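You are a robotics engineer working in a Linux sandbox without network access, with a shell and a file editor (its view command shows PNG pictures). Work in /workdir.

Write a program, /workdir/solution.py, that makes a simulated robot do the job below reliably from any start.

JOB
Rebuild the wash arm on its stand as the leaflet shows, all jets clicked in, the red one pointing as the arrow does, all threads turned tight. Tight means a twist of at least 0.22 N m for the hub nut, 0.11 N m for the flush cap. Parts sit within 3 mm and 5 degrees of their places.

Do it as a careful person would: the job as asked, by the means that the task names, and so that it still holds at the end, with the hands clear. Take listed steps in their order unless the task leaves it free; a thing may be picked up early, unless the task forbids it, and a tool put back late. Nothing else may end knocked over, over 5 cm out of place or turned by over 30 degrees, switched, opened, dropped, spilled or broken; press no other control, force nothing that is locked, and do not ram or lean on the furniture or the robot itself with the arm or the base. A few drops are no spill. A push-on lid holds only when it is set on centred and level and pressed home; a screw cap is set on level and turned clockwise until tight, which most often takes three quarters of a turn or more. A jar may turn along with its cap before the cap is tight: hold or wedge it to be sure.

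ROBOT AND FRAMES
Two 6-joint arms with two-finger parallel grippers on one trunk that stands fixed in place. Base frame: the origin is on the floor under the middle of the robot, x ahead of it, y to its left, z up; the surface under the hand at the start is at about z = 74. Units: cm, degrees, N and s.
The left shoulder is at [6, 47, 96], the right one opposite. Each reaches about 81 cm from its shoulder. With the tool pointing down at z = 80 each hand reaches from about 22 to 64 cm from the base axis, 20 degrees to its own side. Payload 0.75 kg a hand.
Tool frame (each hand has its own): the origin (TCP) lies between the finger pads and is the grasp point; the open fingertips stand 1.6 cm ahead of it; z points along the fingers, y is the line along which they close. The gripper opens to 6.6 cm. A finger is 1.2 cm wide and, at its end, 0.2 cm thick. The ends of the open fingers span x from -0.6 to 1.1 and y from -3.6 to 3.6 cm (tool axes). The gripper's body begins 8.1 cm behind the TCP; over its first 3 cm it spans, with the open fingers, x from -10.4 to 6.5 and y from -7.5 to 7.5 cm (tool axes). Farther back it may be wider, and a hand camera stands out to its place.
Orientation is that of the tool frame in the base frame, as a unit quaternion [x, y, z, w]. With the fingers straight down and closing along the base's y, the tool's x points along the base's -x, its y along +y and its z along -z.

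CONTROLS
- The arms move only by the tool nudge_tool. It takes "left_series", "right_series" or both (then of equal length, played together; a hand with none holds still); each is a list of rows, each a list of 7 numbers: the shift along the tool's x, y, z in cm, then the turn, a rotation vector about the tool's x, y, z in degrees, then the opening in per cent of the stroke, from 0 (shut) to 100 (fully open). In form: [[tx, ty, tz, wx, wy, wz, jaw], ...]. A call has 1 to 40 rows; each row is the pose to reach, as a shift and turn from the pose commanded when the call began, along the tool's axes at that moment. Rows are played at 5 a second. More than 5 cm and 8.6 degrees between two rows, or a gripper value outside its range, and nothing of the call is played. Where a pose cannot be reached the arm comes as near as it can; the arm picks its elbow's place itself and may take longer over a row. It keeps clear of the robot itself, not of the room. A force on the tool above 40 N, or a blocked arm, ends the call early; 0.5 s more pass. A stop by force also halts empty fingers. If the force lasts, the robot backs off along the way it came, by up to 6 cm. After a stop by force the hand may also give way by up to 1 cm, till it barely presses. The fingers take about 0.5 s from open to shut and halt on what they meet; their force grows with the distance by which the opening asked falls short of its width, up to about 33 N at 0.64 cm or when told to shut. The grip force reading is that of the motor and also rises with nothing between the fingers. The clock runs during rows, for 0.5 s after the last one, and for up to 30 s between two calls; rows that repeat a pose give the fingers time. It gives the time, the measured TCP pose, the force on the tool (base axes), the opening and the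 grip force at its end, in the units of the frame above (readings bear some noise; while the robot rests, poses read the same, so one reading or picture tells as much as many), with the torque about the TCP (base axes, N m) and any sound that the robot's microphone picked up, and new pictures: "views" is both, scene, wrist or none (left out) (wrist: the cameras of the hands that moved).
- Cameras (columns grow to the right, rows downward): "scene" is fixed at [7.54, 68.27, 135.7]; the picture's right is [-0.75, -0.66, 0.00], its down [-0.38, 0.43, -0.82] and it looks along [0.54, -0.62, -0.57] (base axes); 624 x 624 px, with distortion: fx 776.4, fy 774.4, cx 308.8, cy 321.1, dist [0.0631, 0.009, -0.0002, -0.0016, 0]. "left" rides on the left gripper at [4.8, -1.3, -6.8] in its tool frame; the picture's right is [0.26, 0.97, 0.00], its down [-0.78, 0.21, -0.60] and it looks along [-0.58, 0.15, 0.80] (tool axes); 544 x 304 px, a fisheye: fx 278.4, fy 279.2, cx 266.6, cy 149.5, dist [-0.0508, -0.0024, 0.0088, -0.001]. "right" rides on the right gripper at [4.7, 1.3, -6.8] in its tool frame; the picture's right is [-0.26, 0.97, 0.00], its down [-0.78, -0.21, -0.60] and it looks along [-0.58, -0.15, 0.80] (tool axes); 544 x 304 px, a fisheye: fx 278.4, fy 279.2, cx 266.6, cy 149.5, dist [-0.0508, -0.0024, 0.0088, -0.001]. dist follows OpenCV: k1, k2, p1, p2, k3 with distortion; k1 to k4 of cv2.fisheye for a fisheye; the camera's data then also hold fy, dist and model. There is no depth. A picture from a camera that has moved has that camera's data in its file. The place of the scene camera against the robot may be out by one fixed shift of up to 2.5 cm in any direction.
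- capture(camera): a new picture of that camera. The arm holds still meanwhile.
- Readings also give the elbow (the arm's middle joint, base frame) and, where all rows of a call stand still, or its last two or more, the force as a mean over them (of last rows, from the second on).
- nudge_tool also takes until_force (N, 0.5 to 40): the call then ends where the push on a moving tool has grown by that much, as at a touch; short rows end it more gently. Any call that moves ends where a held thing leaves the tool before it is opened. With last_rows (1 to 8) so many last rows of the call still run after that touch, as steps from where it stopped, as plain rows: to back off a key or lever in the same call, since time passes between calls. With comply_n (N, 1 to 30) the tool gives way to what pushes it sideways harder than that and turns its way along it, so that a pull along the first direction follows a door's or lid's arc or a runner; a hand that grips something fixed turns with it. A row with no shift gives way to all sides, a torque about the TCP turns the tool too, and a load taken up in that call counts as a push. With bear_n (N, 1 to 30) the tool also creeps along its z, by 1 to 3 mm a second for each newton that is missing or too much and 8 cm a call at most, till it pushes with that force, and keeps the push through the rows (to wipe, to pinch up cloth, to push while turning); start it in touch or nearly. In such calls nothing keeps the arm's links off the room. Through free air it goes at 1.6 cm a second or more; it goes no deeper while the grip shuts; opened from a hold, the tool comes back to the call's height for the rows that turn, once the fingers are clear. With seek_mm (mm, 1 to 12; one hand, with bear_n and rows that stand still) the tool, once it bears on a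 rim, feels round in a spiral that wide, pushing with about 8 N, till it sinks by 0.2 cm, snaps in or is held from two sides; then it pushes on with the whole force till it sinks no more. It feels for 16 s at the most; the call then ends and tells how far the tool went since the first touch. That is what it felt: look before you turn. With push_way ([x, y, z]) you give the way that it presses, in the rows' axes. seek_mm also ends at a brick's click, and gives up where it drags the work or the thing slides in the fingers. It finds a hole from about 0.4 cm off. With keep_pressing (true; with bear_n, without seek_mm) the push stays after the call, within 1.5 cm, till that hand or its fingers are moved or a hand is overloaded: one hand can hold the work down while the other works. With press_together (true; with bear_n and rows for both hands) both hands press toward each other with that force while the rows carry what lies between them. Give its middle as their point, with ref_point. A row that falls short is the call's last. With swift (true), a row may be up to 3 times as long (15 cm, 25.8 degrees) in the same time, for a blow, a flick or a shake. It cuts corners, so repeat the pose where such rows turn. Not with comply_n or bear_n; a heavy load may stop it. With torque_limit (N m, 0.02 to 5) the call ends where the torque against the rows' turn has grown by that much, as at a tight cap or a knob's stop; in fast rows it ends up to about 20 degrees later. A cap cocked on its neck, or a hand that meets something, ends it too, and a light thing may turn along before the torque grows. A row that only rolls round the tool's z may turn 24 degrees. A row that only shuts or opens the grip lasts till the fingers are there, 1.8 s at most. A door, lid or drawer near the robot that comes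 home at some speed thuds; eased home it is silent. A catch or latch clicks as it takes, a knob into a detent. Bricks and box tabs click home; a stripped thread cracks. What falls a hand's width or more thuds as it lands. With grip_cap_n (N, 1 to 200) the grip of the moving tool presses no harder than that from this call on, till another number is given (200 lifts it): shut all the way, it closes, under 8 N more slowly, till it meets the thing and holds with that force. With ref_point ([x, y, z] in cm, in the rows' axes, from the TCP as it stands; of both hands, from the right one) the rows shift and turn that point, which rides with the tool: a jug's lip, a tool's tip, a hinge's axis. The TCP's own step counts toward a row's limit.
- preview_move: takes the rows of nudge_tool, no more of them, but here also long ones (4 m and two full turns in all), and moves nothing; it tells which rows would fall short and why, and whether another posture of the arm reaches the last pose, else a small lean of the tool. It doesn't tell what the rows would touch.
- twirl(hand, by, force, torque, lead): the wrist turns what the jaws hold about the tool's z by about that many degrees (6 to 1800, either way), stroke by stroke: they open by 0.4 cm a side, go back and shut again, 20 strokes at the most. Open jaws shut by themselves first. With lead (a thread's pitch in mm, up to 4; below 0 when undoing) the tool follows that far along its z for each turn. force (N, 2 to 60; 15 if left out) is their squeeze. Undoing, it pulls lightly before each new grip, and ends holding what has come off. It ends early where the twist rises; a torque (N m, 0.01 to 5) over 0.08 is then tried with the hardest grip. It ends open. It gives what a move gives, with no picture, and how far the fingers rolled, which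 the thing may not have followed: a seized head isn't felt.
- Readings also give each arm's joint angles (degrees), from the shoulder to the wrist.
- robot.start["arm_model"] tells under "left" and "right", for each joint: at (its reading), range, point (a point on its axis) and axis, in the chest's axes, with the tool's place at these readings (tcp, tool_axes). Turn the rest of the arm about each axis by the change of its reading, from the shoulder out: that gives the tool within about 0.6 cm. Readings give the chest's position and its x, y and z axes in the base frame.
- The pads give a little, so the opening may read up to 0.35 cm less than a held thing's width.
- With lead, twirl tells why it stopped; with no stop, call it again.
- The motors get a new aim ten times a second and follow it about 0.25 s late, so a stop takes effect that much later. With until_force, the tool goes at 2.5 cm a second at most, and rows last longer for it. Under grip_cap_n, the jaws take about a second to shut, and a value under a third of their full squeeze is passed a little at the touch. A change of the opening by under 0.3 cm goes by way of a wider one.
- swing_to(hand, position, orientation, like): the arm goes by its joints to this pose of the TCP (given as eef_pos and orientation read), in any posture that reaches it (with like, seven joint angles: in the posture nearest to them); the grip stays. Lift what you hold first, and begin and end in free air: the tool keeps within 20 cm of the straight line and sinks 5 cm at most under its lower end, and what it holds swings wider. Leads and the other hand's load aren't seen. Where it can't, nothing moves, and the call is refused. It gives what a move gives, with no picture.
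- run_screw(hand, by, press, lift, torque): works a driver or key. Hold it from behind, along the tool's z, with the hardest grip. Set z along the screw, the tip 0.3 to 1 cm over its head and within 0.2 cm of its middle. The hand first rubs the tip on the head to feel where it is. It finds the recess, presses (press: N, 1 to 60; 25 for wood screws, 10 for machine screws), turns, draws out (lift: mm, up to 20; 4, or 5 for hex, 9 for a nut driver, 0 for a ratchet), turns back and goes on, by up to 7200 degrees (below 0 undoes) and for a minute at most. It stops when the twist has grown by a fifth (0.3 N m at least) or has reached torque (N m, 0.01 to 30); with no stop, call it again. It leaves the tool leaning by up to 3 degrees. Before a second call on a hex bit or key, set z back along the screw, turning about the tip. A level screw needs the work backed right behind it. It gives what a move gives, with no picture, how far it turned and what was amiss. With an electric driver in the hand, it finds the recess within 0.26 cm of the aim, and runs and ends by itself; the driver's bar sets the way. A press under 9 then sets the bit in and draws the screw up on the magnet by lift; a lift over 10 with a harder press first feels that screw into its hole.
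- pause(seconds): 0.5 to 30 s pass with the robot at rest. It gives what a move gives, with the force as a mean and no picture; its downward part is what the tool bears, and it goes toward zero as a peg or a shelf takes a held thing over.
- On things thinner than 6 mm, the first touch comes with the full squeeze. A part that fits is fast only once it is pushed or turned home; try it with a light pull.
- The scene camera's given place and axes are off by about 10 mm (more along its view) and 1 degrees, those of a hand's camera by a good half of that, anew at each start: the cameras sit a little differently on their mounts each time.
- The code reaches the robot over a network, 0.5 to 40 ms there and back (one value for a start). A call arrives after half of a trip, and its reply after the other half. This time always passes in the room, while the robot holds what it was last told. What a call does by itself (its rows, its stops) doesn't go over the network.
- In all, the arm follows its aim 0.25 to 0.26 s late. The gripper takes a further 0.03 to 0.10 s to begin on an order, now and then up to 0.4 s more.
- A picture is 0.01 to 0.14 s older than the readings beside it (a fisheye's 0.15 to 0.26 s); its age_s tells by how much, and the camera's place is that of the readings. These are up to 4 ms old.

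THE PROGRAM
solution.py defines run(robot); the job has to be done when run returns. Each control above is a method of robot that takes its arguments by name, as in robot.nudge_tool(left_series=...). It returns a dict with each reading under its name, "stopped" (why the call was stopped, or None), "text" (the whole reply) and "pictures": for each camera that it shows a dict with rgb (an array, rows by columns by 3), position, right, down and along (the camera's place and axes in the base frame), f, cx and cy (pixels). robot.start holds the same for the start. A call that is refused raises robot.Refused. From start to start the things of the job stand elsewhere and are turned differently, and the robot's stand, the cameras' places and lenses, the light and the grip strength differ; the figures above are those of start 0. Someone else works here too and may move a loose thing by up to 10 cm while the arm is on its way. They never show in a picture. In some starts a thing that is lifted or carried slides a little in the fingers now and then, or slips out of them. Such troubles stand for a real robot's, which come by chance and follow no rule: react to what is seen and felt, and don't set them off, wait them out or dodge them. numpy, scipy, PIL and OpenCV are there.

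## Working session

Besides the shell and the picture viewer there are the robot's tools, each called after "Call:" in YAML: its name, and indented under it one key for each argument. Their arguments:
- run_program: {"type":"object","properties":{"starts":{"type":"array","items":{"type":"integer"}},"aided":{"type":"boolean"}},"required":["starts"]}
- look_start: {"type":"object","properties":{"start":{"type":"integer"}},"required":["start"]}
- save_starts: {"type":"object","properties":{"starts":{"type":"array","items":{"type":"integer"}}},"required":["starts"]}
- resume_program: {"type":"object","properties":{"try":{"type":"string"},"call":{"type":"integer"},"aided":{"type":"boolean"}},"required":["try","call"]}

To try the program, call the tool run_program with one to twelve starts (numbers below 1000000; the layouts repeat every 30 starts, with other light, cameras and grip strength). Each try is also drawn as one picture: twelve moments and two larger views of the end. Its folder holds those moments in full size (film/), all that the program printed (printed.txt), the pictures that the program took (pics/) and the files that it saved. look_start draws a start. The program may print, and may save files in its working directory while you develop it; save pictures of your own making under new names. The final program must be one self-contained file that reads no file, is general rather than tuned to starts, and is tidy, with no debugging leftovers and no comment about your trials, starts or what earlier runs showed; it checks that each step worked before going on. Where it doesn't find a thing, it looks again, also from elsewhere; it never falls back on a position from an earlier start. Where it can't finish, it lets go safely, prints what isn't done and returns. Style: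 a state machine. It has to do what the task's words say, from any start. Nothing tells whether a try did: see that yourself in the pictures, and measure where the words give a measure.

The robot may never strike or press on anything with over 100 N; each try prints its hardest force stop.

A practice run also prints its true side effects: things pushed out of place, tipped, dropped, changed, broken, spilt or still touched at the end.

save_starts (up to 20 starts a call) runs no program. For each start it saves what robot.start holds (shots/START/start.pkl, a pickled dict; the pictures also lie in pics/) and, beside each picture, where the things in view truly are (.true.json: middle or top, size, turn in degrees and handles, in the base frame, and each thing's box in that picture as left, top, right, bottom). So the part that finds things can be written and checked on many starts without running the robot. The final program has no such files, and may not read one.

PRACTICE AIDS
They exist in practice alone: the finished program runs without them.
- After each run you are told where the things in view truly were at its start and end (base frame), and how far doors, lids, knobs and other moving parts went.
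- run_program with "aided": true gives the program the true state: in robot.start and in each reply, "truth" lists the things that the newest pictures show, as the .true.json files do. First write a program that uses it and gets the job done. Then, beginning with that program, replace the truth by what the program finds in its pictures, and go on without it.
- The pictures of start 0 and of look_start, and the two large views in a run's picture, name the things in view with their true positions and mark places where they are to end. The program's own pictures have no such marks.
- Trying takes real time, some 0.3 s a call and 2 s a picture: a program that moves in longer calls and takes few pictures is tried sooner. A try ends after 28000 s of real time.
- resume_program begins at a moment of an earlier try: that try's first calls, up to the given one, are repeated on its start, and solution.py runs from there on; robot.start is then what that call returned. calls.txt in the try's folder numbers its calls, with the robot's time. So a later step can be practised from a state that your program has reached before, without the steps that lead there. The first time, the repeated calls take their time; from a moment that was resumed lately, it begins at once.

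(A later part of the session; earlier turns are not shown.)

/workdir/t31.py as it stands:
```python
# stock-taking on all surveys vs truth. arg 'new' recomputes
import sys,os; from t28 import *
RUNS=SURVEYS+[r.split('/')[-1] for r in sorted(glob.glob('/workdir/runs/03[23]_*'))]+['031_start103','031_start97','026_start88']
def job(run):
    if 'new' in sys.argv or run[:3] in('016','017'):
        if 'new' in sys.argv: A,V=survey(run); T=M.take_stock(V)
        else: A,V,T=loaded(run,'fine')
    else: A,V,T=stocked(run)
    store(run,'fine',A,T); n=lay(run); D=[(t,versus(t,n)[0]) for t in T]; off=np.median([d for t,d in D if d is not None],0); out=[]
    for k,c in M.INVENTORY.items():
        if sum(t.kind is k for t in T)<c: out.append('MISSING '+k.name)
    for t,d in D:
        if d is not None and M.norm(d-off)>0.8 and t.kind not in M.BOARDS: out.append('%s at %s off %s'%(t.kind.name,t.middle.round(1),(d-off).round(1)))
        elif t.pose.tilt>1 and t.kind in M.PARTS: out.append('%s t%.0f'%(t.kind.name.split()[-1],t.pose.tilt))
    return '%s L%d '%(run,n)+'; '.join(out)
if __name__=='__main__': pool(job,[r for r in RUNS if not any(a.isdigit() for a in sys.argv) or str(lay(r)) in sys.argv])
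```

```bash
cd /workdir; sed -n 305,420p src/h_job.py
```

```text
                    self.doubted.discard(thing)
                    return self.choose
                for found in find(thing.kind, views, area, self.others(thing)):
                    moved, thing.pose = norm(found.middle - thing.middle), found.pose
                    if distance < 20 or moved < 1:
                        self.doubted.discard(thing)
                    return self.choose
        return self.search

    def near_seat(self, views):
        """Whether a part that was lost near its seat shows on it, at whatever height."""
        part, seat = self.part, self.seat
        if part.kind is not seat.kind or norm((part.pose.p - self.place())[:2]) > 3:
            return False
        off = self.see_on_seat(part, seat, views, np.arange(0, seat.entry - seat.height, 1.0))
        if off:
            part.pose = self.stand.pose @ flat(seat.x, 0, 0, seat.height) @ off
        return off is not None

    def choose(self):
        """Takes up the next step of the leaflet."""
        seats = [seat for seat in SEATS if seat not in self.fitted]
        if self.unclicked() > 0 and self.setbacks[self.seat] < MOST_SETBACKS - 1:
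            return self.look_again if self.stand in self.doubted else self.press_home
        if not seats:
            return self.review if self.setbacks[self.seat] <= MOST_SETBACKS else self.finish
        self.seat = seats[0]
        if self.setbacks[self.seat] > MOST_SETBACKS:
            return self.finish
        if not (self.known(STAND) and self.loose(self.seat.kind)):
            return self.search
        if self.stand in self.doubted:
            return self.look_again
        self.shift, self.ground = plan_drag(self.arms, self.stand, seats, self.loose(WASH_ARM, *BOARDS, *PARTS))
        reach = UPRIGHT_REACH + 1.5 + 12 * math.sin(math.radians(GRIPS[self.seat.kind].lean))
        if (min(arm.distance(self.place()) for arm in self.arms) < reach and self.place()[0] > NEAREST_SEAT
                and (self.fitted or self.moves[STAND] > 1 or norm(self.shift) < 3)
                and gap_round(self.stand.pose, PLATE, cloud_of(self.loose(*BOARDS))) > ON_BOARD):
            self.shift, self.ground = 0 * Z, footprint(self.stand.pose, 16, 1.6)
        blocking = in_the_way(self.loose(*PARTS), self.ground) if self.shift.any() or self.seat.kind is WASH_ARM else []
        if self.shift.any() and self.freed in self.loose(*PARTS):
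            blocking = [self.freed]
        if blocking:
            self.part = max(blocking, key=lambda thing: thing.axis[2])
            return self.look_again if self.unsure() else self.plan_clearing
        if self.shift.any():
            return self.drag
        self.part = min(self.loose(self.seat.kind), key=self.effort)
        return self.look_again if self.unsure() else self.plan_fitting

    def effort(self, part):
        """Parts that stand upright within reach of the seat's arm are taken first."""
        arm = min(self.arms, key=lambda arm: arm.distance(self.place()))
        return (0.3 * part.pose.tilt + max(arm.distance(part.middle), 50)
                + 20 * self.setbacks[part] - 60 * (part is self.part))

    def unsure(self):
        return self.part in self.doubted

    def plan_fitting(self):
        """Plans to take the part straight to its seat. After setbacks it is first moved, so as to be gripped otherwise."""
        self.grasp = plan_fit(self.arms, self.part, self.seat, self.stand.pose, self.others(self.part))
        stuck = self.setbacks[self.part] > 2 * (self.moves[self.part] + 1) and self.part.kind in PARTS and not self.at_seat()
        if self.grasp is None or stuck:
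            return self.plan_clearing
        self.purpose, self.spots = self.insert, []
        return self.pick

    def plan_clearing(self):
        """Plans to set the part down where it can be fitted from, or first to move what keeps the hand from it."""
        part = self.part
        self.moves[part] += 1
        if self.moves[part] > 8 or part.kind is WASH_ARM:
            raise Trouble(f"there is no way to fit the {part.kind.name} from where it is")
        self.purpose = self.put_down
        neighbours = [thing for thing in self.loose(*PARTS) if thing is not part and self.moves[thing] <= self.moves[part]]
        for most in (RISKY, 3 * RISKY):
            if self.plan_move(self.others(part), most):
                return self.pick
            away = []
            for group in filter(None, (neighbours, self.loose(WASH_ARM), [self.stand, *self.fitted.values()])):
                away += group
                state = self.plan_move(self.others(part, *away), most) and self.make_room(group)
                if state:
                    return state
        raise Trouble(f"the {part.kind.name} can't be gripped where it is")

    def make_room(self, group):
        """The state that takes these things out of the way of the planned grasp, or None."""
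        part, grasp = self.part, self.grasp
        blocking = [thing for thing in group if hinders(thing.cloud, grasp)]
        if not blocking:
            return None
        if group[0].kind in PARTS:
            self.part = min(blocking, key=lambda thing: norm(thing.middle - part.middle))
            hand = grasp.tool.place(list(itertools.product([0], range(-6, 7, 3), range(-15, 4, 3))))
            self.ground = np.r_[self.ground, hand]
            self.moves[self.part] += 1
            return self.plan_clearing
        plumb = grasp._replace(tool=Pose(part.middle + Z, downward(heading(part.axis))))
        shift = plan_dodge(self.arms, group, grasp, self.others(*group))
        if shift is None and hinders(cloud_of(group), plumb):
            shift = plan_dodge(self.arms, group, plumb, self.others(*group))
        if shift is None:
            return None
        if group[0] is self.stand:
            self.shift, self.freed = shift, part
            return self.drag
        self.grasp, shift = plan_haul(self.arms, group[0], shift, self.others(*group))
        if self.grasp is None:
            return None
        self.part, self.spots = group[0], [bedded(group[0].pose + shift, self.loose(*BOARDS))]
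        return self.pick

    def plan_move(self, obstacles, most):
        """Chooses a grasp and free spots for the part, to stand upright if that can be. Gives the grasp or None."""
```

```bash
cd /workdir; cat src/g_plan.py
```

```text
# ---------------------------------------------------------------- planning

# A part's place in the stand's frame: the height of its underside there, and where it first meets its guide.
Seat = namedtuple("Seat", "kind carrier x height entry")
DECK, SPINDLE_TIP = 6.05, 9.35
SEATS = [Seat(BUSH, STAND, 0, 3.36, SPINDLE_TIP),
         Seat(WASH_ARM, STAND, 0, 4.18, SPINDLE_TIP),
         Seat(WASHER, STAND, 0, 7.05, SPINDLE_TIP),
         Seat(NUT, STAND, 0, 7.85, SPINDLE_TIP),
         *[Seat(CAP, WASH_ARM, x, DECK, 7.65) for x in (-STUD_X, STUD_X)],
         *[Seat(JET, WASH_ARM, x, 5.3, DECK) for x in HOLE_X[:-1]],
         Seat(DRIVE_JET, WASH_ARM, HOLE_X[-1], 5.3, DECK)]

# How a thing is gripped: heights on its axis, best first; how far the fingertips pass that point; its radius
# there; how far the hand may lean from its axis while fitting it; and the tilt from which it rights itself.
Grip = namedtuple("Grip", "heights beyond radius lean rights")
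GRIPS = {JET: Grip((1.45, 1.25, 1.7), 0.3, 0.77, 15, 0), DRIVE_JET: Grip((1.45, 1.2, 1.7, 0.9), 0.3, 0.77, 15, 0),
         CAP: Grip((1.1, 1.5), 0.5, 1.31, 0, 22), NUT: Grip((1.0, 1.4), 0.5, 1.62, 0, 30),
         WASHER: Grip((0.4, 0.5, 0.6), 0.2, 1.52, 20, 30), BUSH: Grip((1.8, 2.2, 2.45), 0.5, 0.78, 5, 35),
         WASH_ARM: Grip((1.6, 2.2, 2.65), 0.6, 2.17, 35, 0), STAND: Grip((2.3, 2.6), 0.6, 1.96, 0, 0)}
LEANS = np.r_[0:41:5, 42.5, 45:81:5, 90, 105, 120, 130, 135, 137.5]
JETS = {JET: 2.85, DRIVE_JET: 2.42}     # the height of each one's crown
UPRIGHT_REACH, ROLL_RANGE, LEAST_GAP = 57.5, 150.0, 0.15
NEAREST_SEAT = 21.5             # nearer than this x the hand meets the trunk
RISKY = 1000.0                  # the cost of a pose that serves only where there is no other
LEAFLET, WALL = 66.0, -58.0     # the hand is best kept short of this x and of this y
PLATE = (11.0, 4.5)             # half the length and width of the stand's foot
ON_BOARD = 0.2                  # nearer than this to a board, the stand may be resting on it

# A thread's pitch, and the twist to which it is tightened: the job's figure, plus friction and a margin.
Thread = namedtuple("Thread", "pitch twist")
THREADS = {NUT: Thread(0.15, 0.42), CAP: Thread(0.15, 0.28)}

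# The gripper's body and the camera's housing, as boxes in the tool's frame.
HAND_BOXES = np.array([[(-10.4, -7.5, -20.0), (6.5, 7.5, -8.1)], [(2.5, -3.8, -9.0), (6.4, 3.8, -5.5)],
                       [(2.5, -3.8, -9.0), (7.8, 3.8, -7.2)]])
HAND_CORNERS = np.array([(box[i, 0], box[j, 1], box[k, 2]) for box in HAND_BOXES for i, j, k in np.ndindex(2, 2, 2)])

# lean is the angle between the fingers and the thing's axis; held is the thing's pose in the tool's frame.
Grasp = namedtuple("Grasp", "arm tool held opening lean cost")


def lean_of(tool):
    return angle_between(tool.R[:, 2], -Z)


def over_counter(tool, opening):
    """How far the hand stays over the counter; the fingertips may all but touch it."""
    tips = np.vstack([finger_corners(opening, sign, FINGER[:, 0]).reshape(-1, 3) for sign in (1, -1)])
    return min(tool.place(tips)[:, 2].min() - TABLE + 0.33, tool.place(HAND_CORNERS)[:, 2].min() - TABLE - 0.3)


def clearance(tool, narrow, wide, points):
    """How far the hand stays from the points and the counter while its jaws are between two openings."""
    gap = over_counter(tool, wide)
    points = tool.local(points[abs(points[:, :2] - tool.p[:2]).max(1) < 20])
    if len(points):
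        x, y, behind = points[:, 0], abs(points[:, 1]), FINGERTIP - points[:, 2]
        x0, x1, y0, y1 = (np.interp(behind, FINGER[:, 0], FINGER[:, k]) for k in range(1, 5))
        fingers = np.max([x0 - x, x - x1, narrow / 2 + y0 - y, y - wide / 2 - y1, -behind], 0)
        body = min(np.maximum(low - points, points - high).max(1).min() for low, high in HAND_BOXES)
        gap = min(gap, (fingers - 0.04 * np.maximum(behind, 0)).min(), body - 0.4)
    return gap


def clearance_from_above(tool, narrow, wide, points):
    gap = clearance(tool, narrow, wide, points)
    if gap < LEAST_GAP:
        return gap
    return min(gap, *[clearance(tool + way_out(tool) * rise, narrow, wide, points) for rise in (1, 2.5, 5)])


def strain(arm, tool, rise):
    """What speaks against working at this pose and up to rise above it; infinite where the arm can't."""
    leeway = min(arm.leeway(tool), arm.leeway(tool + Z * rise) + 1.5)
    corners, palm = tool.place(HAND_CORNERS), tool.place([-2, 0, -8])
    from_trunk = min(corners[:, 0].min() - 10, tool.place(-HAND * Z)[0] - 17,
                     math.hypot(max(0.0, palm[0] - 9), max(0.0, palm[2] - 81)) - 15.5)
    if leeway < 1.5 or from_trunk < 0:
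        return math.inf if leeway < -2 or from_trunk < -0.5 else RISKY - 50 * (min(leeway - 1.5, 0) + min(from_trunk, 0))
    stretch = norm(tool.place(-HAND * Z) + Z * rise - shoulder(arm.side))
    toward_leaflet = (corners[:, 0] - LEAFLET - 0.5 * (corners[:, 2] - TABLE)).max()
    return (0.7 * max(0.0, 10 - leeway) + 6 * max(0.0, 4 - leeway) + 2 * max(0.0, 4 - from_trunk)
            + 10 * max(0.0, 2 - from_trunk) + 8 * max(0.0, stretch - 58.8)
            + 3 * max(0.0, toward_leaflet) + 4 * max(0.0, WALL - corners[:, 1].min()))


def overload(arm, tool):
    """By how many N m the wash arm at this pose is more than the shoulder lifts with ease."""
    return max(0.0, weight_torques(arm.side, backward(arm.side, tool))[0] + 0.03 * arm.distance(tool.p) - 10.9)


def crowding(gap):
    if gap < LEAST_GAP:
        return math.inf if gap < -0.2 else RISKY + 300 * (LEAST_GAP - gap)
    return 25 * max(0.0, 0.4 - gap) + 2 * max(0.0, 1.5 - gap)


def cloud_of(things):
    return np.vstack([thing.cloud for thing in things] + [np.zeros((0, 3))])


def grasps(arm, thing, others, leans, spins=range(0, 360, 10), most=RISKY):
    """The ways in which an arm can grip a thing with the given leans, best first."""
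    grip, ideas = GRIPS[thing.kind], []
    for lean in leans:
        for spin in spins:
            R = thing.pose.R @ turn(Z * spin) @ turn(Y * lean) @ DOWN
            if -R[2, 2] > 0.6 and abs(R[2, 1]) < 0.55:
                for rank, height in enumerate(grip.heights):
                    tool = Pose(thing.pose.place(Z * height) - R @ [PAD_MIDDLE, 0, FINGERTIP - grip.beyond], R)
                    cost = 0.25 * lean_of(tool) + 25 * abs(R[2, 1]) + 4 * rank + strain(arm, tool, 3.5)
                    if cost == math.inf and (arm.leeway(tool) > 0 or arm.leeway(tool) < -4):
                        break
                    if cost < most:
                        cost += sum(12 for missed in thing.missed if norm(turn_of(R @ missed.T)) < 25)
                        ideas.append((cost + (12 * overload(arm, tool) if thing.kind is WASH_ARM else 0), tool, lean))
    points, ready = cloud_of(others if ideas else []), []
    beyond = np.hypot(*thing.kind.cloud[:, :2].T) - grip.radius
    own = thing.cloud[(beyond > 0.15) | (beyond < -1.3)]
    for cost, tool, lean in sorted(ideas, key=lambda idea: idea[0]):
        while ready and ready[0].cost <= cost:
            yield ready.pop(0)
        for play in (0.85, 0.45):
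            opening = 2 * (grip.radius + play)
            extra = crowding(clearance_from_above(tool, 2 * grip.radius, opening + 0.2, np.r_[points, own]))
            if extra < most:
                grasp = Grasp(arm, tool, tool.inverse() @ thing.pose, opening, lean, cost + extra + 10 * (0.85 - play))
                ready = sorted(ready + [grasp], key=lambda g: g.cost)
            if extra < RISKY:
                break
    yield from ready


def set_down(arm, kind, held, poses, others, rise, extra=lambda tool: 0.0, most=RISKY):
    """The best tool pose that puts a held thing at one of these poses, with its cost.

    A rising hand strays toward the shoulder or away from it, so no finger should be on that side of a jet.
    """
    tools = [pose @ held.inverse() for pose in poses]
    stray = turn(Z * arm.bearing(poses[0].p))[:, 0] * (kind in JETS)
    ideas = sorted([(strain(arm, tool, rise) + extra(tool) + 3 * (tool.R[:, 1] @ stray) ** 2, k)
                    for k, tool in enumerate(tools)])
    best, points, width = (most, None), cloud_of(others), 2 * GRIPS[kind].radius
    for cost, k in ideas:
        if cost >= best[0]:
            break
        short = np.clip(0.2 - over_counter(tools[k], width + 1.0), 0, 0.5)
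        cost += 40 * short + crowding(clearance_from_above(tools[k] + Z * short, width, width + 1.0, points))
        best = min(best, (cost, tools[k]), key=lambda option: option[0])
    return best


def seat_poses(seat, stand):
    """The poses that the leaflet allows a part on its seat."""
    spins = {DRIVE_JET: [0], WASH_ARM: [0, 180]}.get(seat.kind, range(0, 360, 10))
    return [stand @ flat(seat.x, 0, spin, seat.height) for spin in spins]


def swept(arm, start, goal):
    """Tool poses on the shortest turn between two poses; None where the arm can't follow them."""
    rotation = turn_of(goal.R @ start.R.T)
    steps = 1 + int(max(norm(rotation) / 20, norm(goal.p - start.p) / 8))
    path = [arm.reachable(Pose(start.p + (goal.p - start.p) * t, turn(rotation * t) @ start.R))
            for t in np.arange(steps + 1) / steps]
    jumps = np.diff([backward(arm.side, tool) for tool in path], axis=0)
    return path if min(map(arm.leeway, path)) > 0 and abs(jumps).max() < 70 else None


def fitting(arm, seat, stand, held, others, start, most=RISKY):
    """The best tool pose in which a held part sits on its seat, with its cost.

    Over a stud the camera should look across the wash arm, so that it sees the holes.
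    """
    rise = seat.entry - seat.height + 3.5

    def extra(tool):
        if seat.kind is WASH_ARM:
            return math.inf if swept(arm, start + Z * 10, tool + Z * 10) is None else 25 * overload(arm, tool)
        roll = backward(arm.side, tool)[5]
        if seat.kind in THREADS:
            return 0.1 * abs(roll + ROLL_RANGE) + 12 * (seat.kind is CAP) * (tool.R[:, 0] @ stand.R[:, 0]) ** 4
        return 0.02 * abs(roll - backward(arm.side, start)[5])
    return set_down(arm, seat.kind, held, seat_poses(seat, stand), others, rise, extra, most)


def plan_fit(arms, thing, seat, stand, others):
    """A grasp that takes a part straight to its seat, or None."""
    most, best = GRIPS[thing.kind].lean, (RISKY, None)
    place = stand.place([seat.x, 0, 0])
    for arm in arms:
        for size in LEANS[LEANS <= most]:
            if arm.distance(place) < 60 + 20 * math.sin(math.radians(size)) and size < best[0]:
                for grasp in itertools.islice(grasps(arm, thing, others, {size, -size}), 24):
                    if size + grasp.cost >= best[0]:
                        break
                    cost = size + grasp.cost + fitting(arm, seat, stand, grasp.held, others, grasp.tool)[0]
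                    best = min(best, (cost, grasp), key=lambda option: option[0])
    return best[1]


def plan_press(arms, point, others):
    """An arm and its tool's axes for pressing on a point with the shut fingertips."""
    best, points = (math.inf, arms[0], DOWN), cloud_of(others)
    for arm, lean, yaw in itertools.product(arms, range(-10, 31, 5), range(-90, 91, 30)):
        R = turn(Z * arm.bearing(point)) @ turn(-Y * lean) @ turn(Z * yaw) @ DOWN
        tool = Pose(point - R @ [PAD_MIDDLE, 0, FINGERTIP], R)
        cost = abs(lean) + abs(yaw) / 30 + strain(arm, tool, 4)
        if cost < best[0]:
            cost += crowding(clearance_from_above(tool, 0, 0, points))
            best = min(best, (cost, arm, R), key=lambda option: option[0])
    return best[1:]


def free_spots(arms, taken_points, near, farther=0.0):
    """Bare places on the counter that one of these arms reaches upright, best first."""
    grid = np.stack(np.meshgrid(np.arange(28, 60, 1.5), np.arange(-46.5, 52, 1.5)), -1).reshape(-1, 2)
    gap = cKDTree(taken_points[:, :2]).query(grid)[0]
    reach = np.min([np.linalg.norm(grid - shoulder(arm.side)[:2], axis=1) for arm in arms], 0)
    cost = -np.minimum(gap, 7) + 0.3 * np.maximum(reach - 50, 0) + 0.06 * np.linalg.norm(grid - near[:2], axis=1)
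    spots = []
    for k in np.argsort(cost):
        if gap[k] > 3.5 and 32 < reach[k] < UPRIGHT_REACH + farther and all(norm(grid[k] - spot) > 4 for spot in spots):
            spots.append(grid[k])
    return spots


def on_counter(kind, R):
    """The pose of a part with these axes that touches the counter under its middle, at the origin."""
    return Pose(-(R @ kind.middle) * [1, 1, 0] - Z * (kind.cloud @ R[2]).min(), R)


def beds(arms, kind, spots, others):
    """Spots with headings at which a part that lies on its side can be gripped so as to stand it up, best first."""
    lying, headings, found = on_counter(kind, turn(Y * 90) @ turn(Z * 20)), range(0, 360, 12), []
    for spot in spots:
        costs = np.full((2, len(headings)), math.inf)
        for (way, (lean, spin)), (k, yaw), arm in itertools.product(enumerate(((-50, -20), (42.5, 160))),
                                                                    enumerate(headings), arms):
            if arm.distance(np.r_[spot, 0]) < 70:
                for grasp in itertools.islice(grasps(arm, Thing(kind, flat(*spot, yaw) @ lying), others, [lean], [spin]), 1):
                    costs[way, k] = min(costs[way, k], grasp.cost)
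        costs = np.minimum(costs, 80)
        costs = (2 * costs + np.roll(costs, 1, 1) + np.roll(costs, -1, 1)).min(0) / 4
        found += [(costs[k], (*spot, headings[k])) for k in np.argsort(costs)[:3] if costs[k] < 60]
    return [bed for _, bed in sorted(found)]


def resting(kind, held, spot):
    """The poses in which a held part can be left at a spot: upright, or on its side if the spot has a heading."""
    if len(spot) == 2:
        pointing = held.R[2]
        lean = angle_between(pointing, -Z)
        R = turn(turn_of(swing(pointing, -Z)) * np.clip(lean - 35, 0, GRIPS[kind].rights) / max(lean, 1.0))
        return [flat(*spot, yaw) @ on_counter(kind, R) for yaw in range(0, 360, 20)]
    across = np.cross(held.R[:, 2], Y)
    R = swing(held.R.T @ (across * -np.sign(across[2] + 1e-9) / norm(across)), Z)
    return [flat(*spot[:2], spot[2] - heading(R[:, 2])) @ on_counter(kind, R)]


def stowing(arm, kind, held, spots, others):
    """The best pose in which to leave a held part at one of the spots, with its cost."""
    best, rank = (RISKY, None), 0.0
    for spot in spots:
        poses = resting(kind, held, spot)
        lean = lean_of(poses[0] @ held.inverse())
        if lean > 55 or rank > min(8, best[0] - 0.3 * lean):
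            break
        if arm.distance(poses[0].p) < 59.5 + 20 * math.sin(math.radians(lean)):
            cost, tool = set_down(arm, kind, held, poses, others, 3.5)
            if cost + rank + 0.3 * lean < best[0]:
                best = cost + rank + 0.3 * lean, tool @ held
            rank += 1.0 if len(spot) == 2 else 0.25 * (cost < RISKY)
    return best


def plan_rest(arms, thing, spots, others, most):
    """A grasp by which a part can be left at one of the spots, or None."""
    best, upright = (most, None), all(len(spot) == 2 for spot in spots)
    sizes = LEANS[LEANS <= 50 + GRIPS[thing.kind].rights] if upright else LEANS[LEANS >= 40]
    for arm, size, sign in itertools.product(arms, sizes, (1, -1)):
        for grasp in itertools.islice(grasps(arm, thing, others, [sign * size], most=most), 2 if size or sign > 0 else 0):
            if grasp.cost < best[0]:
                cost, pose = stowing(arm, thing.kind, grasp.held, spots, others)
                best = min(best, (grasp.cost + cost if pose else most, grasp), key=lambda option: option[0])
    return best[1]


def hinders(points, grasp):
    return clearance_from_above(grasp.tool, 0, grasp.opening + 0.2, points) < min(0.4, over_counter(grasp.tool, STROKE))


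def viewpoint(arm, point, azimuth, distance, points):
    """A tool pose from which the camera looks at a point from about that side, or None."""
    ray = -camera_mount(arm.side).p
    ideas = []
    for aside, pitch, farther in itertools.product((0, -20, 20, -40, 40), (0, -12, 12, 25), (0, 4, 8)):
        R = downward(azimuth + aside, pitch)
        tool = Pose(point - R @ ray * ((distance + farther) / norm(ray) - 1), R)
        ideas.append((abs(aside) / 4 + abs(pitch) / 3 + farther + strain(arm, tool, 0), tool))
    return next((tool for cost, tool in sorted(ideas, key=lambda idea: idea[0])
                 if cost < RISKY and clearance_from_above(tool, 0, STROKE, points) > 2), None)


def footprint(pose, length, width):
    """Points that cover a rectangle on the counter."""
    x, y = np.meshgrid(*[np.linspace(-half, half, 2 + int(half)) for half in (length, width)])
    return pose.place(np.c_[x.ravel(), y.ravel(), 0 * x.ravel()])


def gap_round(pose, half, points):
    """How far the points stay from a rectangle on the counter; below 0 some lie within it."""
    beyond = abs(pose.local(points)[:, :2]) - half
    return (np.hypot(*np.maximum(beyond, 0).T) + np.minimum(beyond.max(1), 0)).min(initial=10.0)


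def plan_drag(arms, stand, seats, things):
    """The shift of the stand that brings the seats within reach, and the ground that it needs for that."""
    shifts = np.array(list(itertools.product(range(-32, 9), range(-20, 21), [0])), float)
    cost = 0.4 * np.linalg.norm(shifts, axis=1)
    for seat in seats:
        places = stand.pose.place([seat.x, 0, 0]) + shifts
        beyond = [np.linalg.norm((places - shoulder(arm.side))[:, :2], axis=1) - UPRIGHT_REACH for arm in arms]
        parts = [thing.middle for thing in things if thing.kind is seat.kind]
        own = beyond[np.argmin([sum(map(arm.distance, parts)) for arm in arms])]
        nearest, give = np.min(beyond, 0), min(6.5, 18 * math.sin(math.radians(GRIPS[seat.kind].lean)))
        cost += 4 * np.maximum(27.5 - places[:, 0], 0)
        cost += (places[:, 0] < NEAREST_SEAT + 1) * (500 if seat is seats[0] else 100)
        by_other = np.where(nearest > give / 2, 500 if seat is seats[0] else 100, 500 if seat.kind is WASH_ARM else 8)
        cost += np.where(own < give, 0.7 * np.maximum(own + 1.5, 0), by_other + np.maximum(nearest + 1.5, 0))
    plate, bar = footprint(stand.pose, *PLATE), footprint(stand.pose, 16, 1.6)
    cost += 1000 * (plate[:, 0].min() + shifts[:, 0] < COUNTER[0, 0])
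    fixed, boards = (cloud_of([thing for thing in things if thing.kind in kinds]) for kinds in ((WASH_ARM, *BOARDS), BOARDS))
    least_gap, best = min(1.5, gap_round(stand.pose, PLATE, fixed) - 0.2), (math.inf, None, None)
    for k in np.argsort(cost):
        if cost[k] >= best[0]:
            break
        shift = shifts[k]
        ground = bar + shift
        total = cost[k] + 2000 * (gap_round(stand.pose + shift, PLATE, boards) < (1.2 if shift.any() else ON_BOARD))
        if shift.any() and total < best[0]:
            steps = np.linspace(0, 1, 2 + int(norm(shift) / 1.5))[:, None] * shift
            gaps = [gap_round(stand.pose + step, PLATE, fixed) for step in steps]
            total += 3 + (2000 if min(gaps) < least_gap else 2 * max(0.0, 2.5 - min(gaps)) + 2 * max(0.0, 3.0 - gaps[-1]))
            ground = np.vstack([ground] + [plate + step for step in steps])
        best = min(best, (total + 8 * len(in_the_way(things, ground)), shift, ground), key=lambda option: option[0])
    return best[1:]


def plan_dodge(arms, group, grasp, things):
    """The shortest shift of the stand with its load, or of the loose wash arm, that makes room for a grasp; or None."""
    base, slides = group[0], group[0].kind is STAND
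    half = PLATE if slides else (16, 2.2)
    ahead = footprint(base.pose, *half)[:, 0]
    fixed = cloud_of([thing for thing in things if slides or thing.kind not in BOARDS])
    least_gap = min(1.0, gap_round(base.pose, half, fixed) - 0.2) if slides else 1.5
    for length, way in itertools.product(range(4, 21, 2), circle(24)):
        shift = way * length
        if (COUNTER[0, 0] - 1 < ahead.min() + shift[0] and ahead.max() + shift[0] <= max(LEAFLET, ahead.max())
                and 35 < min(arm.distance(base.middle + shift) for arm in arms) < UPRIGHT_REACH + 4
                and all(gap_round(base.pose + way * gone, half, fixed) > least_gap
                        for gone in range(length, 0 if slides else length - 1, -1))
                and not any(hinders(cloud_of(group) + way * gone, grasp) for gone in (length - 2, length))):
            return shift
    return None


def bedded(pose, boards):
    """The wash arm's pose, raised or lowered till it rests on the counter or on a board."""
    points = pose.local(cloud_of(boards))
    below = points[(abs(points[:, :2]) < (16, 1.8)).all(1), 2]
    return pose + Z * below.max(initial=TABLE - pose.place(WASH_ARM.cloud)[:, 2].min())


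def plan_haul(arms, grip_on, shift, others):
    """A grasp by which a thing can be taken along the shift, or as much of it as can be; or None."""
    points = cloud_of([thing for thing in others if abs(grip_on.pose.local(thing.middle)[1]) > 2])
    for share in (1.0, 0.7, 0.4):
        best = (RISKY, None)
        for arm, size in itertools.product(arms, LEANS[LEANS <= 45]):
            for grasp in itertools.islice(grasps(arm, grip_on, others, {size, -size}), 6):
                if grasp.cost < best[0]:
                    path = [grasp.tool + shift * t for t in np.linspace(0, share, 6)[1:]]
                    cost = grasp.cost + max(strain(arm, tool, 3.5) + crowding(clearance(tool, 0, STROKE, points) - 0.5)
                                            for tool in path)
                    best = min(best, (cost, grasp), key=lambda option: option[0])
        if best[1]:
            return best[1], shift * share
    return None, shift


def in_the_way(things, ground):
    return [thing for thing in things
            if thing.kind in PARTS and np.hypot(*(ground - thing.middle)[:, :2].T).min() < 2.0 + thing.kind.radius]
```

```bash
cd /workdir; cat src/c_arm.py; cat t46.py
```

```text
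# ---------------------------------------------------------------- arm control

TRAVEL_HEIGHT = TABLE + 15.0
OUT_OF_REACH = "out of reach"


def downward(yaw, pitch=0.0, roll=0.0):
    """Fingers down, the camera looking toward yaw; with pitch the fingers lean that way too."""
    return turn(Z * yaw) @ turn(-Y * pitch) @ turn(X * roll) @ DOWN


def way_out(tool):
    """The direction nearest to straight up that doesn't move the fingers sideways."""
    up = Z - tool.R[:, 1] * tool.R[2, 1]
    return up / norm(up)


class Arm:
    """One arm, moved in the calibrated frame, with its joints' friction allowed for."""

    def __init__(self, robot, side):
        self.robot, self.side = robot, side
        self.forget()
        self.offset = REST_OFFSET.copy()
        self.snapped, self.clicks, self.greys = False, 0, np.ones((1, 3))
        self.read(robot.start)
        self.command = self.q.copy()
        self.opening = self.width

    def forget(self):
        """Drops the calibration."""
        self.errors = np.zeros(len(ERROR_SPREAD))
        self.expected, self.sureness = self.errors.copy(), np.diag(ERROR_SPREAD ** -2.0)

    def read(self, reply):
        def value(name):
            return reply[f"{self.side}_{name}"]
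        self.q = backward(self.side, Pose(value("eef_pos"), Rotation.from_quat(value("orientation")).as_matrix()))
        self.width = value("gripper_width")
        self.twist = value("wrist_torque")[2]
        self.listen(reply)

    def listen(self, reply):
        """Counts the jets that snap in, less those that pop out."""
        heard = "".join(line for line in reply["text"].splitlines() if line.startswith("heard"))
        self.clicks += heard.count("snap") - heard.count("pop")
        if "snap" in heard or "pop" in heard:
            self.snapped = heard.rfind("snap") > heard.rfind("pop")

    @property
    def tool(self):
        return true_tool(self.side, self.errors, self.q)

    def distance(self, point):
        return norm((point - shoulder(self.side))[:2])

    def bearing(self, point):
        return heading(point - shoulder(self.side))

    def joints(self, tool):
        """The readings at which the tool really has this pose."""
        return self.corrected(backward(self.side, tool))

    def corrected(self, ideal):
        q = ideal - self.errors[ZERO]
        for _ in range(2):
            q = q + wrap(ideal - backward(self.side, true_tool(self.side, self.errors, q)))
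        return q

    def leeway(self, tool):
        """How far the joints are from their limits at this pose; below 0 it is out of reach."""
        def margin(q):
            return float(np.minimum(q - JOINT_LOW, JOINT_HIGH - q).min())
        ideal = backward(self.side, tool)
        rough = margin(ideal - self.errors[ZERO])
        return rough if abs(rough) > 3.5 else margin(self.corrected(ideal))

    def rows(self, start, goal):
        """Commands from one to another, in steps that fit into a row."""
        a, b = forward(self.side, start)[0], forward(self.side, goal)[0]
        count = 1 + int(max(norm(a.p - b.p) / 4.7, norm(turn_of(a.R.T @ b.R)) / 8.3))
        between = np.linspace(start, goal, count + 1)
        return [goal] if count == 1 else [q for pair in zip(between, between[1:]) for q in self.rows(*pair)]

    def play(self, commands, opening=None, **options):
        """Sends joint commands as rows. Gives the reason for a stop, if there was one."""
        if opening is not None:
            self.opening = opening
        jaw = min(100.0, 100.0 * self.opening / STROKE)
        path = [self.command]
        for q in commands:
            path += self.rows(path[-1], np.clip(q, COMMAND_LOW, COMMAND_HIGH))
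        while len(path) > 1:
            origin = forward(self.side, path[0])[0].inverse()
            steps = [origin @ forward(self.side, q)[0] for q in path[1:41]]
            rows = [[round(float(v), 4) for v in (*s.p, *turn_of(s.R), jaw)] for s in steps]
            reply = self.robot.nudge_tool(**{f"{self.side}_series": rows}, **options)
            path = path[len(rows):]
            self.command = path[0]
            self.read(reply)
            if reply["stopped"] or OUT_OF_REACH in reply["text"]:
                self.command = self.q.copy()
                return reply["stopped"] or OUT_OF_REACH
        return None

    def run(self, commands, opening=None):
        stopped = self.play(commands, opening)
        if stopped:
            raise Trouble(f"the {self.side} arm was stopped: {stopped}")

    def resync(self):
        """In free air the command lies within the joints' friction of the readings."""
        self.command = self.q + REST_OFFSET + np.clip(self.command - self.q - REST_OFFSET, -STICKING_BAND, STICKING_BAND)
        self.offset = (self.offset + REST_OFFSET) / 2

    def follow(self, path, opening=None, relax=True):
        """Goes through joint readings, leading each joint by its friction."""
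        commands, last = [], self.q
        for q in path:
            commands.append(q + self.offset + SLIDING_BAND * np.clip((q - last) / 0.05, -1, 1))
            last = q
        self.run(commands + [commands[-1]] * 2 + [last + self.offset] * relax, opening)

    def line(self, start, goal, step):
        """Readings along a straight line of the TCP, the wrist's joints turning evenly."""
        a, b = backward(self.side, start), backward(self.side, goal)
        rows = 1 + int(max(norm(goal.p - start.p) / step, abs(b - a).max() / 6.5))
        return [self.joints(Pose(start.p + (goal.p - start.p) * t, forward(self.side, a + (b - a) * t)[0].R))
                for t in np.arange(1, rows + 1) / rows]

    def go(self, *goals, opening=None, step=3.0, relax=True):
        path, start = [], self.tool
        for goal in goals:
            path += self.line(start, goal, step)
            start = goal
        self.follow(path, opening, relax)

    def reachable(self, tool):
        """The pose, drawn toward the shoulder as far as the arm's length demands."""
        inward = -turn(Z * self.bearing(tool.p))[:, 0]
        while backward(self.side, tool)[2] < JOINT_LOW[2] + 3:
            tool = tool + inward * 0.3
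        return tool

    def travel(self, goal, opening=None, height=TRAVEL_HEIGHT):
        """Goes up, across and down to a pose in free air."""
        start = self.tool
        over = [self.reachable(t + Z * max(0.0, height - t.p[2])) for t in (start, goal)]
        self.go(*over, goal, opening=opening, step=4.0)
        self.resync()

    def descent(self, goal):
        """The readings at a pose, and the way that each joint turns as the tool sinks there."""
        q = self.joints(goal)
        way = np.where(self.joints(goal + -0.5 * Z) - q < -0.02, -1.0, 1.0)
        return q, way, [q + self.offset + way * (SLIDING_BAND - RUN_UP * k) for k in (1, 1, 0.5, 0.2)]

    def land(self, goal, tolerance=0.08, tries=4):
        """Comes down exactly on a pose: each try has the same run-up and corrects the last one's error."""
        if self.leeway(goal) < -4:
            raise Trouble(f"the place is out of the {self.side} arm's reach")
        for attempt in range(tries):
            q, way, run_up = self.descent(goal)
            self.run(run_up + [q + self.offset + way * SLIDING_BAND] * 2)
            self.offset = self.offset + np.clip(q - self.q, -1, 1) * (0.35 if attempt else 0.7)
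            miss = goal.p - self.tool.p
            if norm(miss[:2]) < tolerance and abs(miss[2]) < 1.8 * tolerance:
                break

    def sink(self, goal):
        """Goes on down from where it has landed; where it meets something, it leans on it lightly.

        Joints with too little to turn would stick, so they stand still and the others make up for them.
        """
        change = self.joints(goal) - self.q
        still = abs(change) < LEAST_TURN
        tool, points, axes = forward(self.side, self.q + change)
        slopes = np.radians(np.cross(axes, tool.place(Z * (FINGERTIP + 0.5)) - points))
        moving = slopes * ~still[:, None]
        change = change * ~still + np.linalg.solve(moving @ moving.T + 0.005 * np.eye(6), moving @ (change * still @ slopes))
        lead = np.where(still, (self.command - self.q + self.offset) / 2, self.offset + np.sign(change) * SLIDING_BAND)
        shares = np.r_[np.linspace(0, 1, 3 + int(norm(goal.p - self.tool.p) / 1.0))[1:], 1]
        self.run([self.q + lead + change * share for share in shares])

    def pushing(self, q, force):
        """The command under which the tool pushes with a force at these readings."""
        tool, points, axes = forward(self.side, q)
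        bend = np.degrees(np.cross(axes, tool.p - points) @ force / 100 / STIFFNESS)
        return q + self.offset + bend + np.clip(bend / 0.1, -1, 1) * SLIDING_BAND

    def press(self, force, rows=3):
        self.run([self.pushing(self.q, -force * Z)] * rows)

    def relax(self):
        """Takes off any push."""
        self.play([self.q + self.offset] * 2)

    def withdraw(self, rise=4.0):
        """Draws the fingers up, away from what lies between them."""
        self.go(self.reachable(self.tool + way_out(self.tool) * rise), step=1.0)
        self.resync()

    def grip(self, opening):
        self.run([self.command] * 3, opening)

    def look(self):
        self.read(self.robot.pause(seconds=0.5))
        reply = self.robot.capture(camera=self.side)
        self.listen(reply)
        return View(self, reply["pictures"][self.side])

    def park(self):
        home = Pose((29, 46 * SIGN[self.side], TABLE + 23), DOWN)
        if norm(self.tool.p - home.p) > 4:
            self.travel(home, STROKE, TRAVEL_HEIGHT + 3)
# offline planner-only simulator with random disturbances
import sys,time,traceback,io,contextlib
from t31 import *
from main import *
class Rb(Fake):
    class Refused(Exception): pass
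class Sim(Job):
    def say(s,t): s.out.append(t)
    def survey(s): return s.choose
    def search(s): raise Trouble('search')
    def look_again(s):
        s.doubted.clear(); return s.choose
    def review(s): return None
    def finish(s): return None
    def give_up(s): return None
    def unclicked(s): return 0
    def recover(s):
        if s.held is not None: return s.put_down
        return s.choose
    def free(s,thing,pose,gap=0.3):
        c=pose.place(thing.kind.cloud); o=cloud_of(s.others(thing))
        low=o[o[:,2]<c[:,2].max()+0.3]
        return cKDTree(low[:,:2]).query(c[:,:2])[0].min()>gap and c[:,0].min()>23 and c[:,0].max()<78 and abs(c[:,1]).max()<55
    def shove(s,thing):
        for _ in range(50):
            d=turn(Z*s.rng.uniform(0,360))[:,0]*s.rng.uniform(3,10)
            if thing.kind is STAND:
                grp=[thing,*s.fitted.values()]; c=cloud_of(grp)+d
                if cKDTree(cloud_of(s.others(*grp))[:,:2]).query(c[:,:2])[0].min()>0.5 and c[:,0].min()>21:
                    s.move_stand(thing.pose+d); s.say('SHOVE stand %s'%thing.middle[:2].round()); return
            elif thing.kind in PARTS:
                pose=flat(*(thing.middle+d)[:2],thing.pose.yaw)@on_counter(thing.kind,np.eye(3) if thing.kind not in JETS else turn(Y*s.rng.choice([0,0,90,180]))@turn(Z*18))
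                if s.free(thing,pose,1.0): thing.pose=pose; s.say('SHOVE %s %s'%(thing.kind.name,thing.middle[:2].round())); return
    def drop(s,thing,at):
        for k in range(200):
            d=turn(Z*s.rng.uniform(0,360))[:,0]*s.rng.uniform(0,5+k/10)
            R=turn(Y*90)@turn(Z*s.rng.choice([18,162])) if thing.kind in JETS else np.eye(3)
            if thing.kind in (NUT,CAP,WASHER) and s.rng.random()<s.flip: R=turn(Y*s.rng.choice([90,180])) if thing.kind is not WASHER else R
            pose=flat(*(at+d)[:2],s.rng.uniform(0,360))@on_counter(thing.kind,R)
            if s.free(thing,pose,0.1): thing.pose=pose; s.say('DROP %s %s t%.0f'%(thing.kind.name,thing.middle[:2].round(),pose.tilt)); return
    def drag(s):
        s.moves[STAND]+=1; s.part=s.fitted.get(SEATS[1],s.stand)
        s.grasp,shift=plan_haul(s.arms,s.part,s.shift,s.others(s.part))
        if s.grasp is None or s.moves[STAND]>8: raise Trouble("the stand can't be brought within reach")
        s.say('drag %s'%shift[:2].round()); s.move_stand(s.stand.pose+shift); s.doubted.add(s.stand); return s.choose
    def pick(s):
        g=s.grasp; s.arm=g.arm; s.n+=1
        if s.rng.random()<s.p and s.part.kind in PARTS: s.shove(s.part); return s.choose
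        if s.rng.random()<s.p/2: s.shove(s.stand); return s.choose
        if g.cost>=RISKY: s.say('RISKY %s %.0f'%(s.part.kind.name,g.cost))
        g.arm.q=g.arm.joints(g.tool); s.origin,s.held=s.part.pose,g.held
        if s.rng.random()<s.p and s.part.kind in PARTS:
            s.held=None; s.drop(s.part,s.part.middle+(s.place()-s.part.middle)*s.rng.choice([0,1,s.rng.random()])); return s.choose
        return s.purpose
    def insert(s):
        tool=fitting(s.arm,s.seat,s.stand.pose,s.held,s.others(s.part),s.arm.tool,math.inf)[1]
        if tool is None: raise Trouble('cant fit')
        if s.seat.kind is WASH_ARM and abs((s.stand.pose.inverse()@tool@s.held).yaw)>90: s.move_stand(s.stand.pose@flat(0,0,180,0))
        s.fitted[s.seat]=s.part; s.moves=Counter({STAND:s.moves[STAND]}); s.move_stand(s.stand.pose); s.held=None; return s.choose
    def put_down(s):
        pose=s.resting_place(); part=s.part; s.held=s.freed=None
        s.say('%s>%s%s'%(part.kind.name.split()[-1],pose.p[:2].round(),'t%.0f'%pose.tilt if pose.tilt>1 else ''))
        if part.kind is WASH_ARM: part.pose=pose
        elif pose.tilt<45: part.pose=flat(*pose.place(part.kind.middle)[:2],pose.yaw)
        elif part.kind is DRIVE_JET: part.pose=flat(*pose.place(part.kind.middle)[:2],heading(pose.R[:,2]))@on_counter(DRIVE_JET,turn(Y*90)@turn(Z*(18 if (pose.R[:,1]@np.cross(Z,pose.R[:,2]))>0 else 162)))
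        else: part.pose=pose
        return s.choose
def make(r,seed,p,flip):
    A,V,T=loaded(r,'fine'); J=Sim(Rb(logof(r)[0][2])); J.arms=list(A.values()); J.arm=J.arms[0]; J.things=T; J.out=[]; J.n=0
    J.rng=np.random.default_rng(seed*100+lay(r)); J.p=p; J.flip=flip; return J
def job(a):
    r,seed=a; J=make(r,seed,P,FLIP); t=time.time(); st=J.choose; f=io.StringIO()
    try:
        for k in range(400):
            with contextlib.redirect_stdout(f): st=J.step(st)
            if f.getvalue(): J.say('!'+f.getvalue().strip()); f=io.StringIO()
            if not st: break
    except Exception: J.say(traceback.format_exc())
    ok=len(J.fitted)==12
    return '%s L%d s%d %s picks %d cpu %.0f '%('ok' if ok else 'FAIL',lay(r),seed,r,J.n,time.time()-t)+(' | '.join(o for o in J.out if not ok or o[0] in '!R'))
P,FLIP=0.06,0.3
LAY={lay(r):r for r in RUNS}; LAY[6]='038_start186'
if __name__=='__main__':
    seeds=eval(sys.argv[1]); L=[int(a) for a in sys.argv[2:]]
    R=LAY
    pool(job,[(R[n],s) for s in seeds for n in (L or range(30))])
```

```bash
cd /workdir; ls runs | tail -14; cat runs/041_start283/printed.txt; echo ----; cat runs/041_start273/printed.txt; tail -45 runs/041_start273/calls.txt | cut -c1-220; cat t60.py; cat src/a_base.py | sed -n 60,175p
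```

```text
040_start266
040_start268
041_start271
041_start273
041_start276
041_start279
041_start280
041_start281
041_start283
041_start288
041_start290
041_start293
041_start294
041_start297
flush cap, plan_clearing: there is no way to fit the flush cap from where it is
flush cap, plan_clearing: there is no way to fit the flush cap from where it is
flush cap, plan_clearing: there is no way to fit the flush cap from where it is
flush cap, plan_clearing: there is no way to fit the flush cap from where it is
flush cap, plan_clearing: there is no way to fit the flush cap from where it is
flush cap, plan_clearing: there is no way to fit the flush cap from where it is
flush cap, plan_clearing: there is no way to fit the flush cap from where it is
Not done: flush cap, flush cap, spray jet, spray jet, spray jet, spray jet, spray jet, drive jet
----
wash arm, pick: the left arm was stopped: stopped in row 3 (left hand): the force on the tool passed its limit at 40 N (the readings are from after the stop); the commanded pose is now the measured one
wash arm, recover: the left arm was stopped: stopped in row 3 (left hand): the force on the tool passed its limit at 40 N (the readings are from after the stop); the commanded pose is now the measured one
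wash arm, recover: the left arm was stopped: stopped in row 5 (left hand): the force on the tool passed its limit at 40 N (the readings are from after the stop); the commanded pose is now the measured one
wash arm, recover: the left arm was stopped: stopped in row 4 (left hand): the force on the tool passed its limit at 40 N (the readings are from after the stop); the commanded pose is now the measured one
wash arm, recover: the left arm was stopped: stopped in row 2 (left hand): the force on the tool passed its limit at 40 N (the readings are from after the stop); the commanded pose is now the measured one
wash arm, recover: the left arm was stopped: stopped in row 3 (left hand): the force on the tool passed its limit at 40 N (the readings are from after the stop); the commanded pose is now the measured one
wash arm, recover: the left arm was stopped: stopped in row 3 (left hand): the force on the tool passed its limit at 40 N (the readings are from after the stop); the commanded pose is now the measured one
wash arm, recover: the left arm was stopped: stopped in row 3 (left hand): the force on the tool passed its limit at 40 N (the readings are from after the stop); the commanded pose is now the measured one
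wash arm, recover: the left arm was stopped: stopped in row 3 (left hand): the force on the tool passed its limit at 40 N (the readings are from after the stop); the commanded pose is now the measured one
wash arm, recover: the left arm was stopped: stopped in row 2 (left hand): the force on the tool passed its limit at 40 N (the readings are from after the stop); the commanded pose is now the measured one
Not done: wash arm, thrust washer, hub nut, flush cap, flush cap, spray jet, spray jet, spray jet, spray jet, spray jet, drive jet
165 294.6 s pause
166 294.6 s capture
167 300.8 s nudge_tool
168 301.8 s pause
169 301.8 s capture
170 303.5 s nudge_tool
171 305.3 s nudge_tool
172 306.3 s pause
173 306.3 s capture
174 308.1 s nudge_tool
175 309.4 s nudge_tool
176 310.4 s pause
177 310.4 s capture
178 312.4 s nudge_tool
179 313.5 s nudge_tool
180 314.4 s nudge_tool
181 315.7 s nudge_tool
182 316.8 s nudge_tool
183 317.8 s nudge_tool
184 319.1 s nudge_tool
185 320.4 s nudge_tool
186 321.4 s nudge_tool
187 322.7 s nudge_tool
188 323.9 s nudge_tool
189 324.8 s nudge_tool
190 326.1 s nudge_tool
191 327.0 s nudge_tool
192 327.9 s nudge_tool
193 329.3 s nudge_tool
194 330.4 s nudge_tool
195 331.3 s nudge_tool
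196 332.6 s nudge_tool
197 333.8 s nudge_tool
198 334.7 s nudge_tool
199 336.0 s nudge_tool
200 337.1 s nudge_tool
201 338.0 s nudge_tool
202 339.3 s nudge_tool
203 340.3 s nudge_tool
204 341.2 s nudge_tool
205 342.5 s nudge_tool
206 343.4 s nudge_tool
207 345.4 s nudge_tool
208 347.2 s nudge_tool
209 349.7 s nudge_tool
import pickle,glob,sys,re,numpy as np
from main import *
np.set_printoptions(precision=1,suppress=True,linewidth=220)
for run in sys.argv[1:]:
    d=glob.glob('runs/'+run)[0]; log=pickle.load(open(d+'/log.pkl','rb'))
    n0=int([re.match(r'\[(\d+)',l).group(1) for l in open(d+'/out.txt') if '] pick wash arm' in l][0])
    print('==',d); shut=False; cnt=0
    for i in range(n0,n0+40):
        name,k,r=log[i]
        if 'left_eef_pos' not in r: continue
        rows=k.get('left_series')
        if rows and rows[-1][6]==0: shut=True
        if shut:
            q=np.array(r['left_joint angles'])
            print(i,name[:5],len(rows or []),np.array(rows[-1][:6]) if rows else '','p',np.array(r['left_eef_pos']),'q',q[[1,2,4,5]],'F',np.array(r['left_wrist_force']),'T',np.array(r['left_wrist_torque']).round(1),'Tg %.1f'%weight_torques('left',np.r_[q[:2],q[3:]] if len(q)==7 else q)[0],(r['stopped'] or '')[:30]); cnt+=1
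            if cnt>9: break
    del log

class Pose:
    """A frame: its origin p and its axes, the columns of R."""

    def __init__(self, p=(0, 0, 0), R=None):
        self.p = np.array(p, float)
        self.R = np.eye(3) if R is None else R

    def __matmul__(self, other):
        return Pose(self.p + self.R @ other.p, self.R @ other.R)

    def __add__(self, shift):
        return Pose(self.p + shift, self.R)

    def inverse(self):
        return Pose(-self.p @ self.R, self.R.T)

    def place(self, points):
        return np.asarray(points) @ self.R.T + self.p

    def local(self, points):
        return (np.asarray(points) - self.p) @ self.R

    def turned(self, R, about):
        return Pose(about + R @ (self.p - about), R @ self.R)

    @property
    def yaw(self):
        return heading(self.R[:, 0])

    @property
    def tilt(self):
        return angle_between(self.R[:, 2], Z)


def flat(x, y, yaw=0.0, z=TABLE):
    return Pose((x, y, z), turn(Z * yaw))


# ---------------------------------------------------------------- arm model

SIGN = {"left": 1.0, "right": -1.0}
UPPER_ARM, FOREARM, HAND = np.array([5.955, 0.0, 30.0]), 30.0, 19.97
JOINT_AXES = (Z, Y, Y, Z, Y, Z)
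JOINT_LOW = np.array([-170.0, -95.0, 22.0, -100.0, 16.0, -168.0])      # the range that plans keep to
JOINT_HIGH = np.array([170.0, 68.0, 160.0, 100.0, 118.0, 168.0])
COMMAND_LOW = np.array([-174.0, -103.0, 17.0, -174.0, -104.0, -174.0])  # the range that commands keep to
COMMAND_HIGH = np.array([174.0, 69.7, 177.0, 174.0, 125.0, 174.0])
STIFFNESS = np.array([43.0, 265.0, 227.0, 10.0, 37.0, 10.0])    # N m per radian
REST_OFFSET = np.array([0.0, -0.9, 0.0, 0.0, -0.4, 0.0])        # command less reading, mid-friction
SLIDING_BAND = np.array([0.07, 0.9, 0.3, 0.05, 0.1, 0.1])
STICKING_BAND = np.array([0.3, 1.3, 1.0, 0.5, 0.7, 0.5])
RUN_UP = np.array([0.6, 2.6, 1.6, 1.0, 1.2, 1.0])
LEAST_TURN = np.array([0.22, 0.0, 1.0, 0.4, 0.0, 0.4])
STROKE = 6.6

# An arm's errors: joint zeros, joint flex, place of the shoulder, place of the camera.
ZERO, FLEX, BASE_TURN, BASE_SHIFT, EYE_SHIFT, EYE_TURN = (
    slice(0, 6), slice(6, 10), slice(10, 13), slice(13, 16), slice(16, 19), slice(19, 22))
ERROR_SPREAD = np.array([1, 0.6, 0.6, 3, 2, 3] + [0.05, 0.1, 0.4, 0.5] + [0.35] * 3 + [0.4] * 3
                        + [0.55] * 3 + [0.4] * 3)


def shoulder(side):
    return np.array([6.0, 47.0 * SIGN[side], 96.0])


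def forward(side, q):
    """The tool's pose, and a point and the direction of each joint's axis."""
    p, R, points, axes = shoulder(side), np.eye(3), [], []
    for angle, axis, link in zip(q, JOINT_AXES, (0 * Z, UPPER_ARM, FOREARM * Z, 0 * Z, 0 * Z, HAND * Z)):
        R = R @ turn(axis * angle)
        points.append(p)
        axes.append(R @ axis)
        p = p + R @ link
    return Pose(p, R), np.array(points), np.array(axes)


def backward(side, tool):
    """Joint angles for a tool pose; the arm is stretched out where the pose is too far."""
    wrist = tool.p - tool.R[:, 2] * HAND - shoulder(side)
    upper, offset = norm(UPPER_ARM), math.atan2(UPPER_ARM[0], UPPER_ARM[2])
    cosine = min(1.0, max(-1.0, (wrist @ wrist - upper ** 2 - FOREARM ** 2) / (2 * upper * FOREARM)))
    bend = math.acos(cosine)
    lean = (math.atan2(math.hypot(wrist[0], wrist[1]), wrist[2])
            - math.atan2(FOREARM * math.sin(bend), upper + FOREARM * cosine))
    M = (turn(Z * heading(wrist)) @ turn(Y * math.degrees(lean + bend))).T @ tool.R
    return np.degrees([math.atan2(wrist[1], wrist[0]), lean - offset, bend + offset,
                       math.atan2(M[1, 2], M[0, 2]), math.acos(min(1.0, M[2, 2])),
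                       math.atan2(M[2, 1], -M[2, 0])])


def weight_torques(side, q):
    """Torques of the links' weight on the shoulder, the elbow and the first two wrist joints."""
    tool, points, axes = forward(side, q)
    centres = np.array([points[1:3].mean(0), points[2:4].mean(0), points[4] + tool.R[:, 2] * 7])
    loads = np.array([[0.8, 0.7, 0.9], [0, 0.7, 0.9], [0, 0, 0.9], [0, 0, 0.9]]) * 0.098
    levers = loads @ centres - loads.sum(1)[:, None] * points[1:5]
    return levers[:, 0] * axes[1:5, 1] - levers[:, 1] * axes[1:5, 0]


def camera_mount(side, errors=None):
    """The hand camera in the tool's frame."""
    s = -SIGN[side]
    u, _, v = np.linalg.svd([[-0.2555 * s, -0.776, -0.5767], [0.9668, -0.205 * s, -0.1523 * s],
                             [0.0, -0.5965, 0.8026]])
    mount = Pose((4.79, 1.25 * s, -6.79), u @ v)
    if errors is None:
        return mount
    return Pose(mount.p + errors[EYE_SHIFT], turn(errors[EYE_TURN]) @ mount.R)


def true_tool(side, errors, q):
    """Where the tool really is at these joint readings."""
    q = q + errors[ZERO] + np.r_[0, errors[FLEX] * weight_torques(side, q), 0]
    return forward(side, q)[0].turned(turn(errors[BASE_TURN]), shoulder(side)) + errors[BASE_SHIFT]
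```

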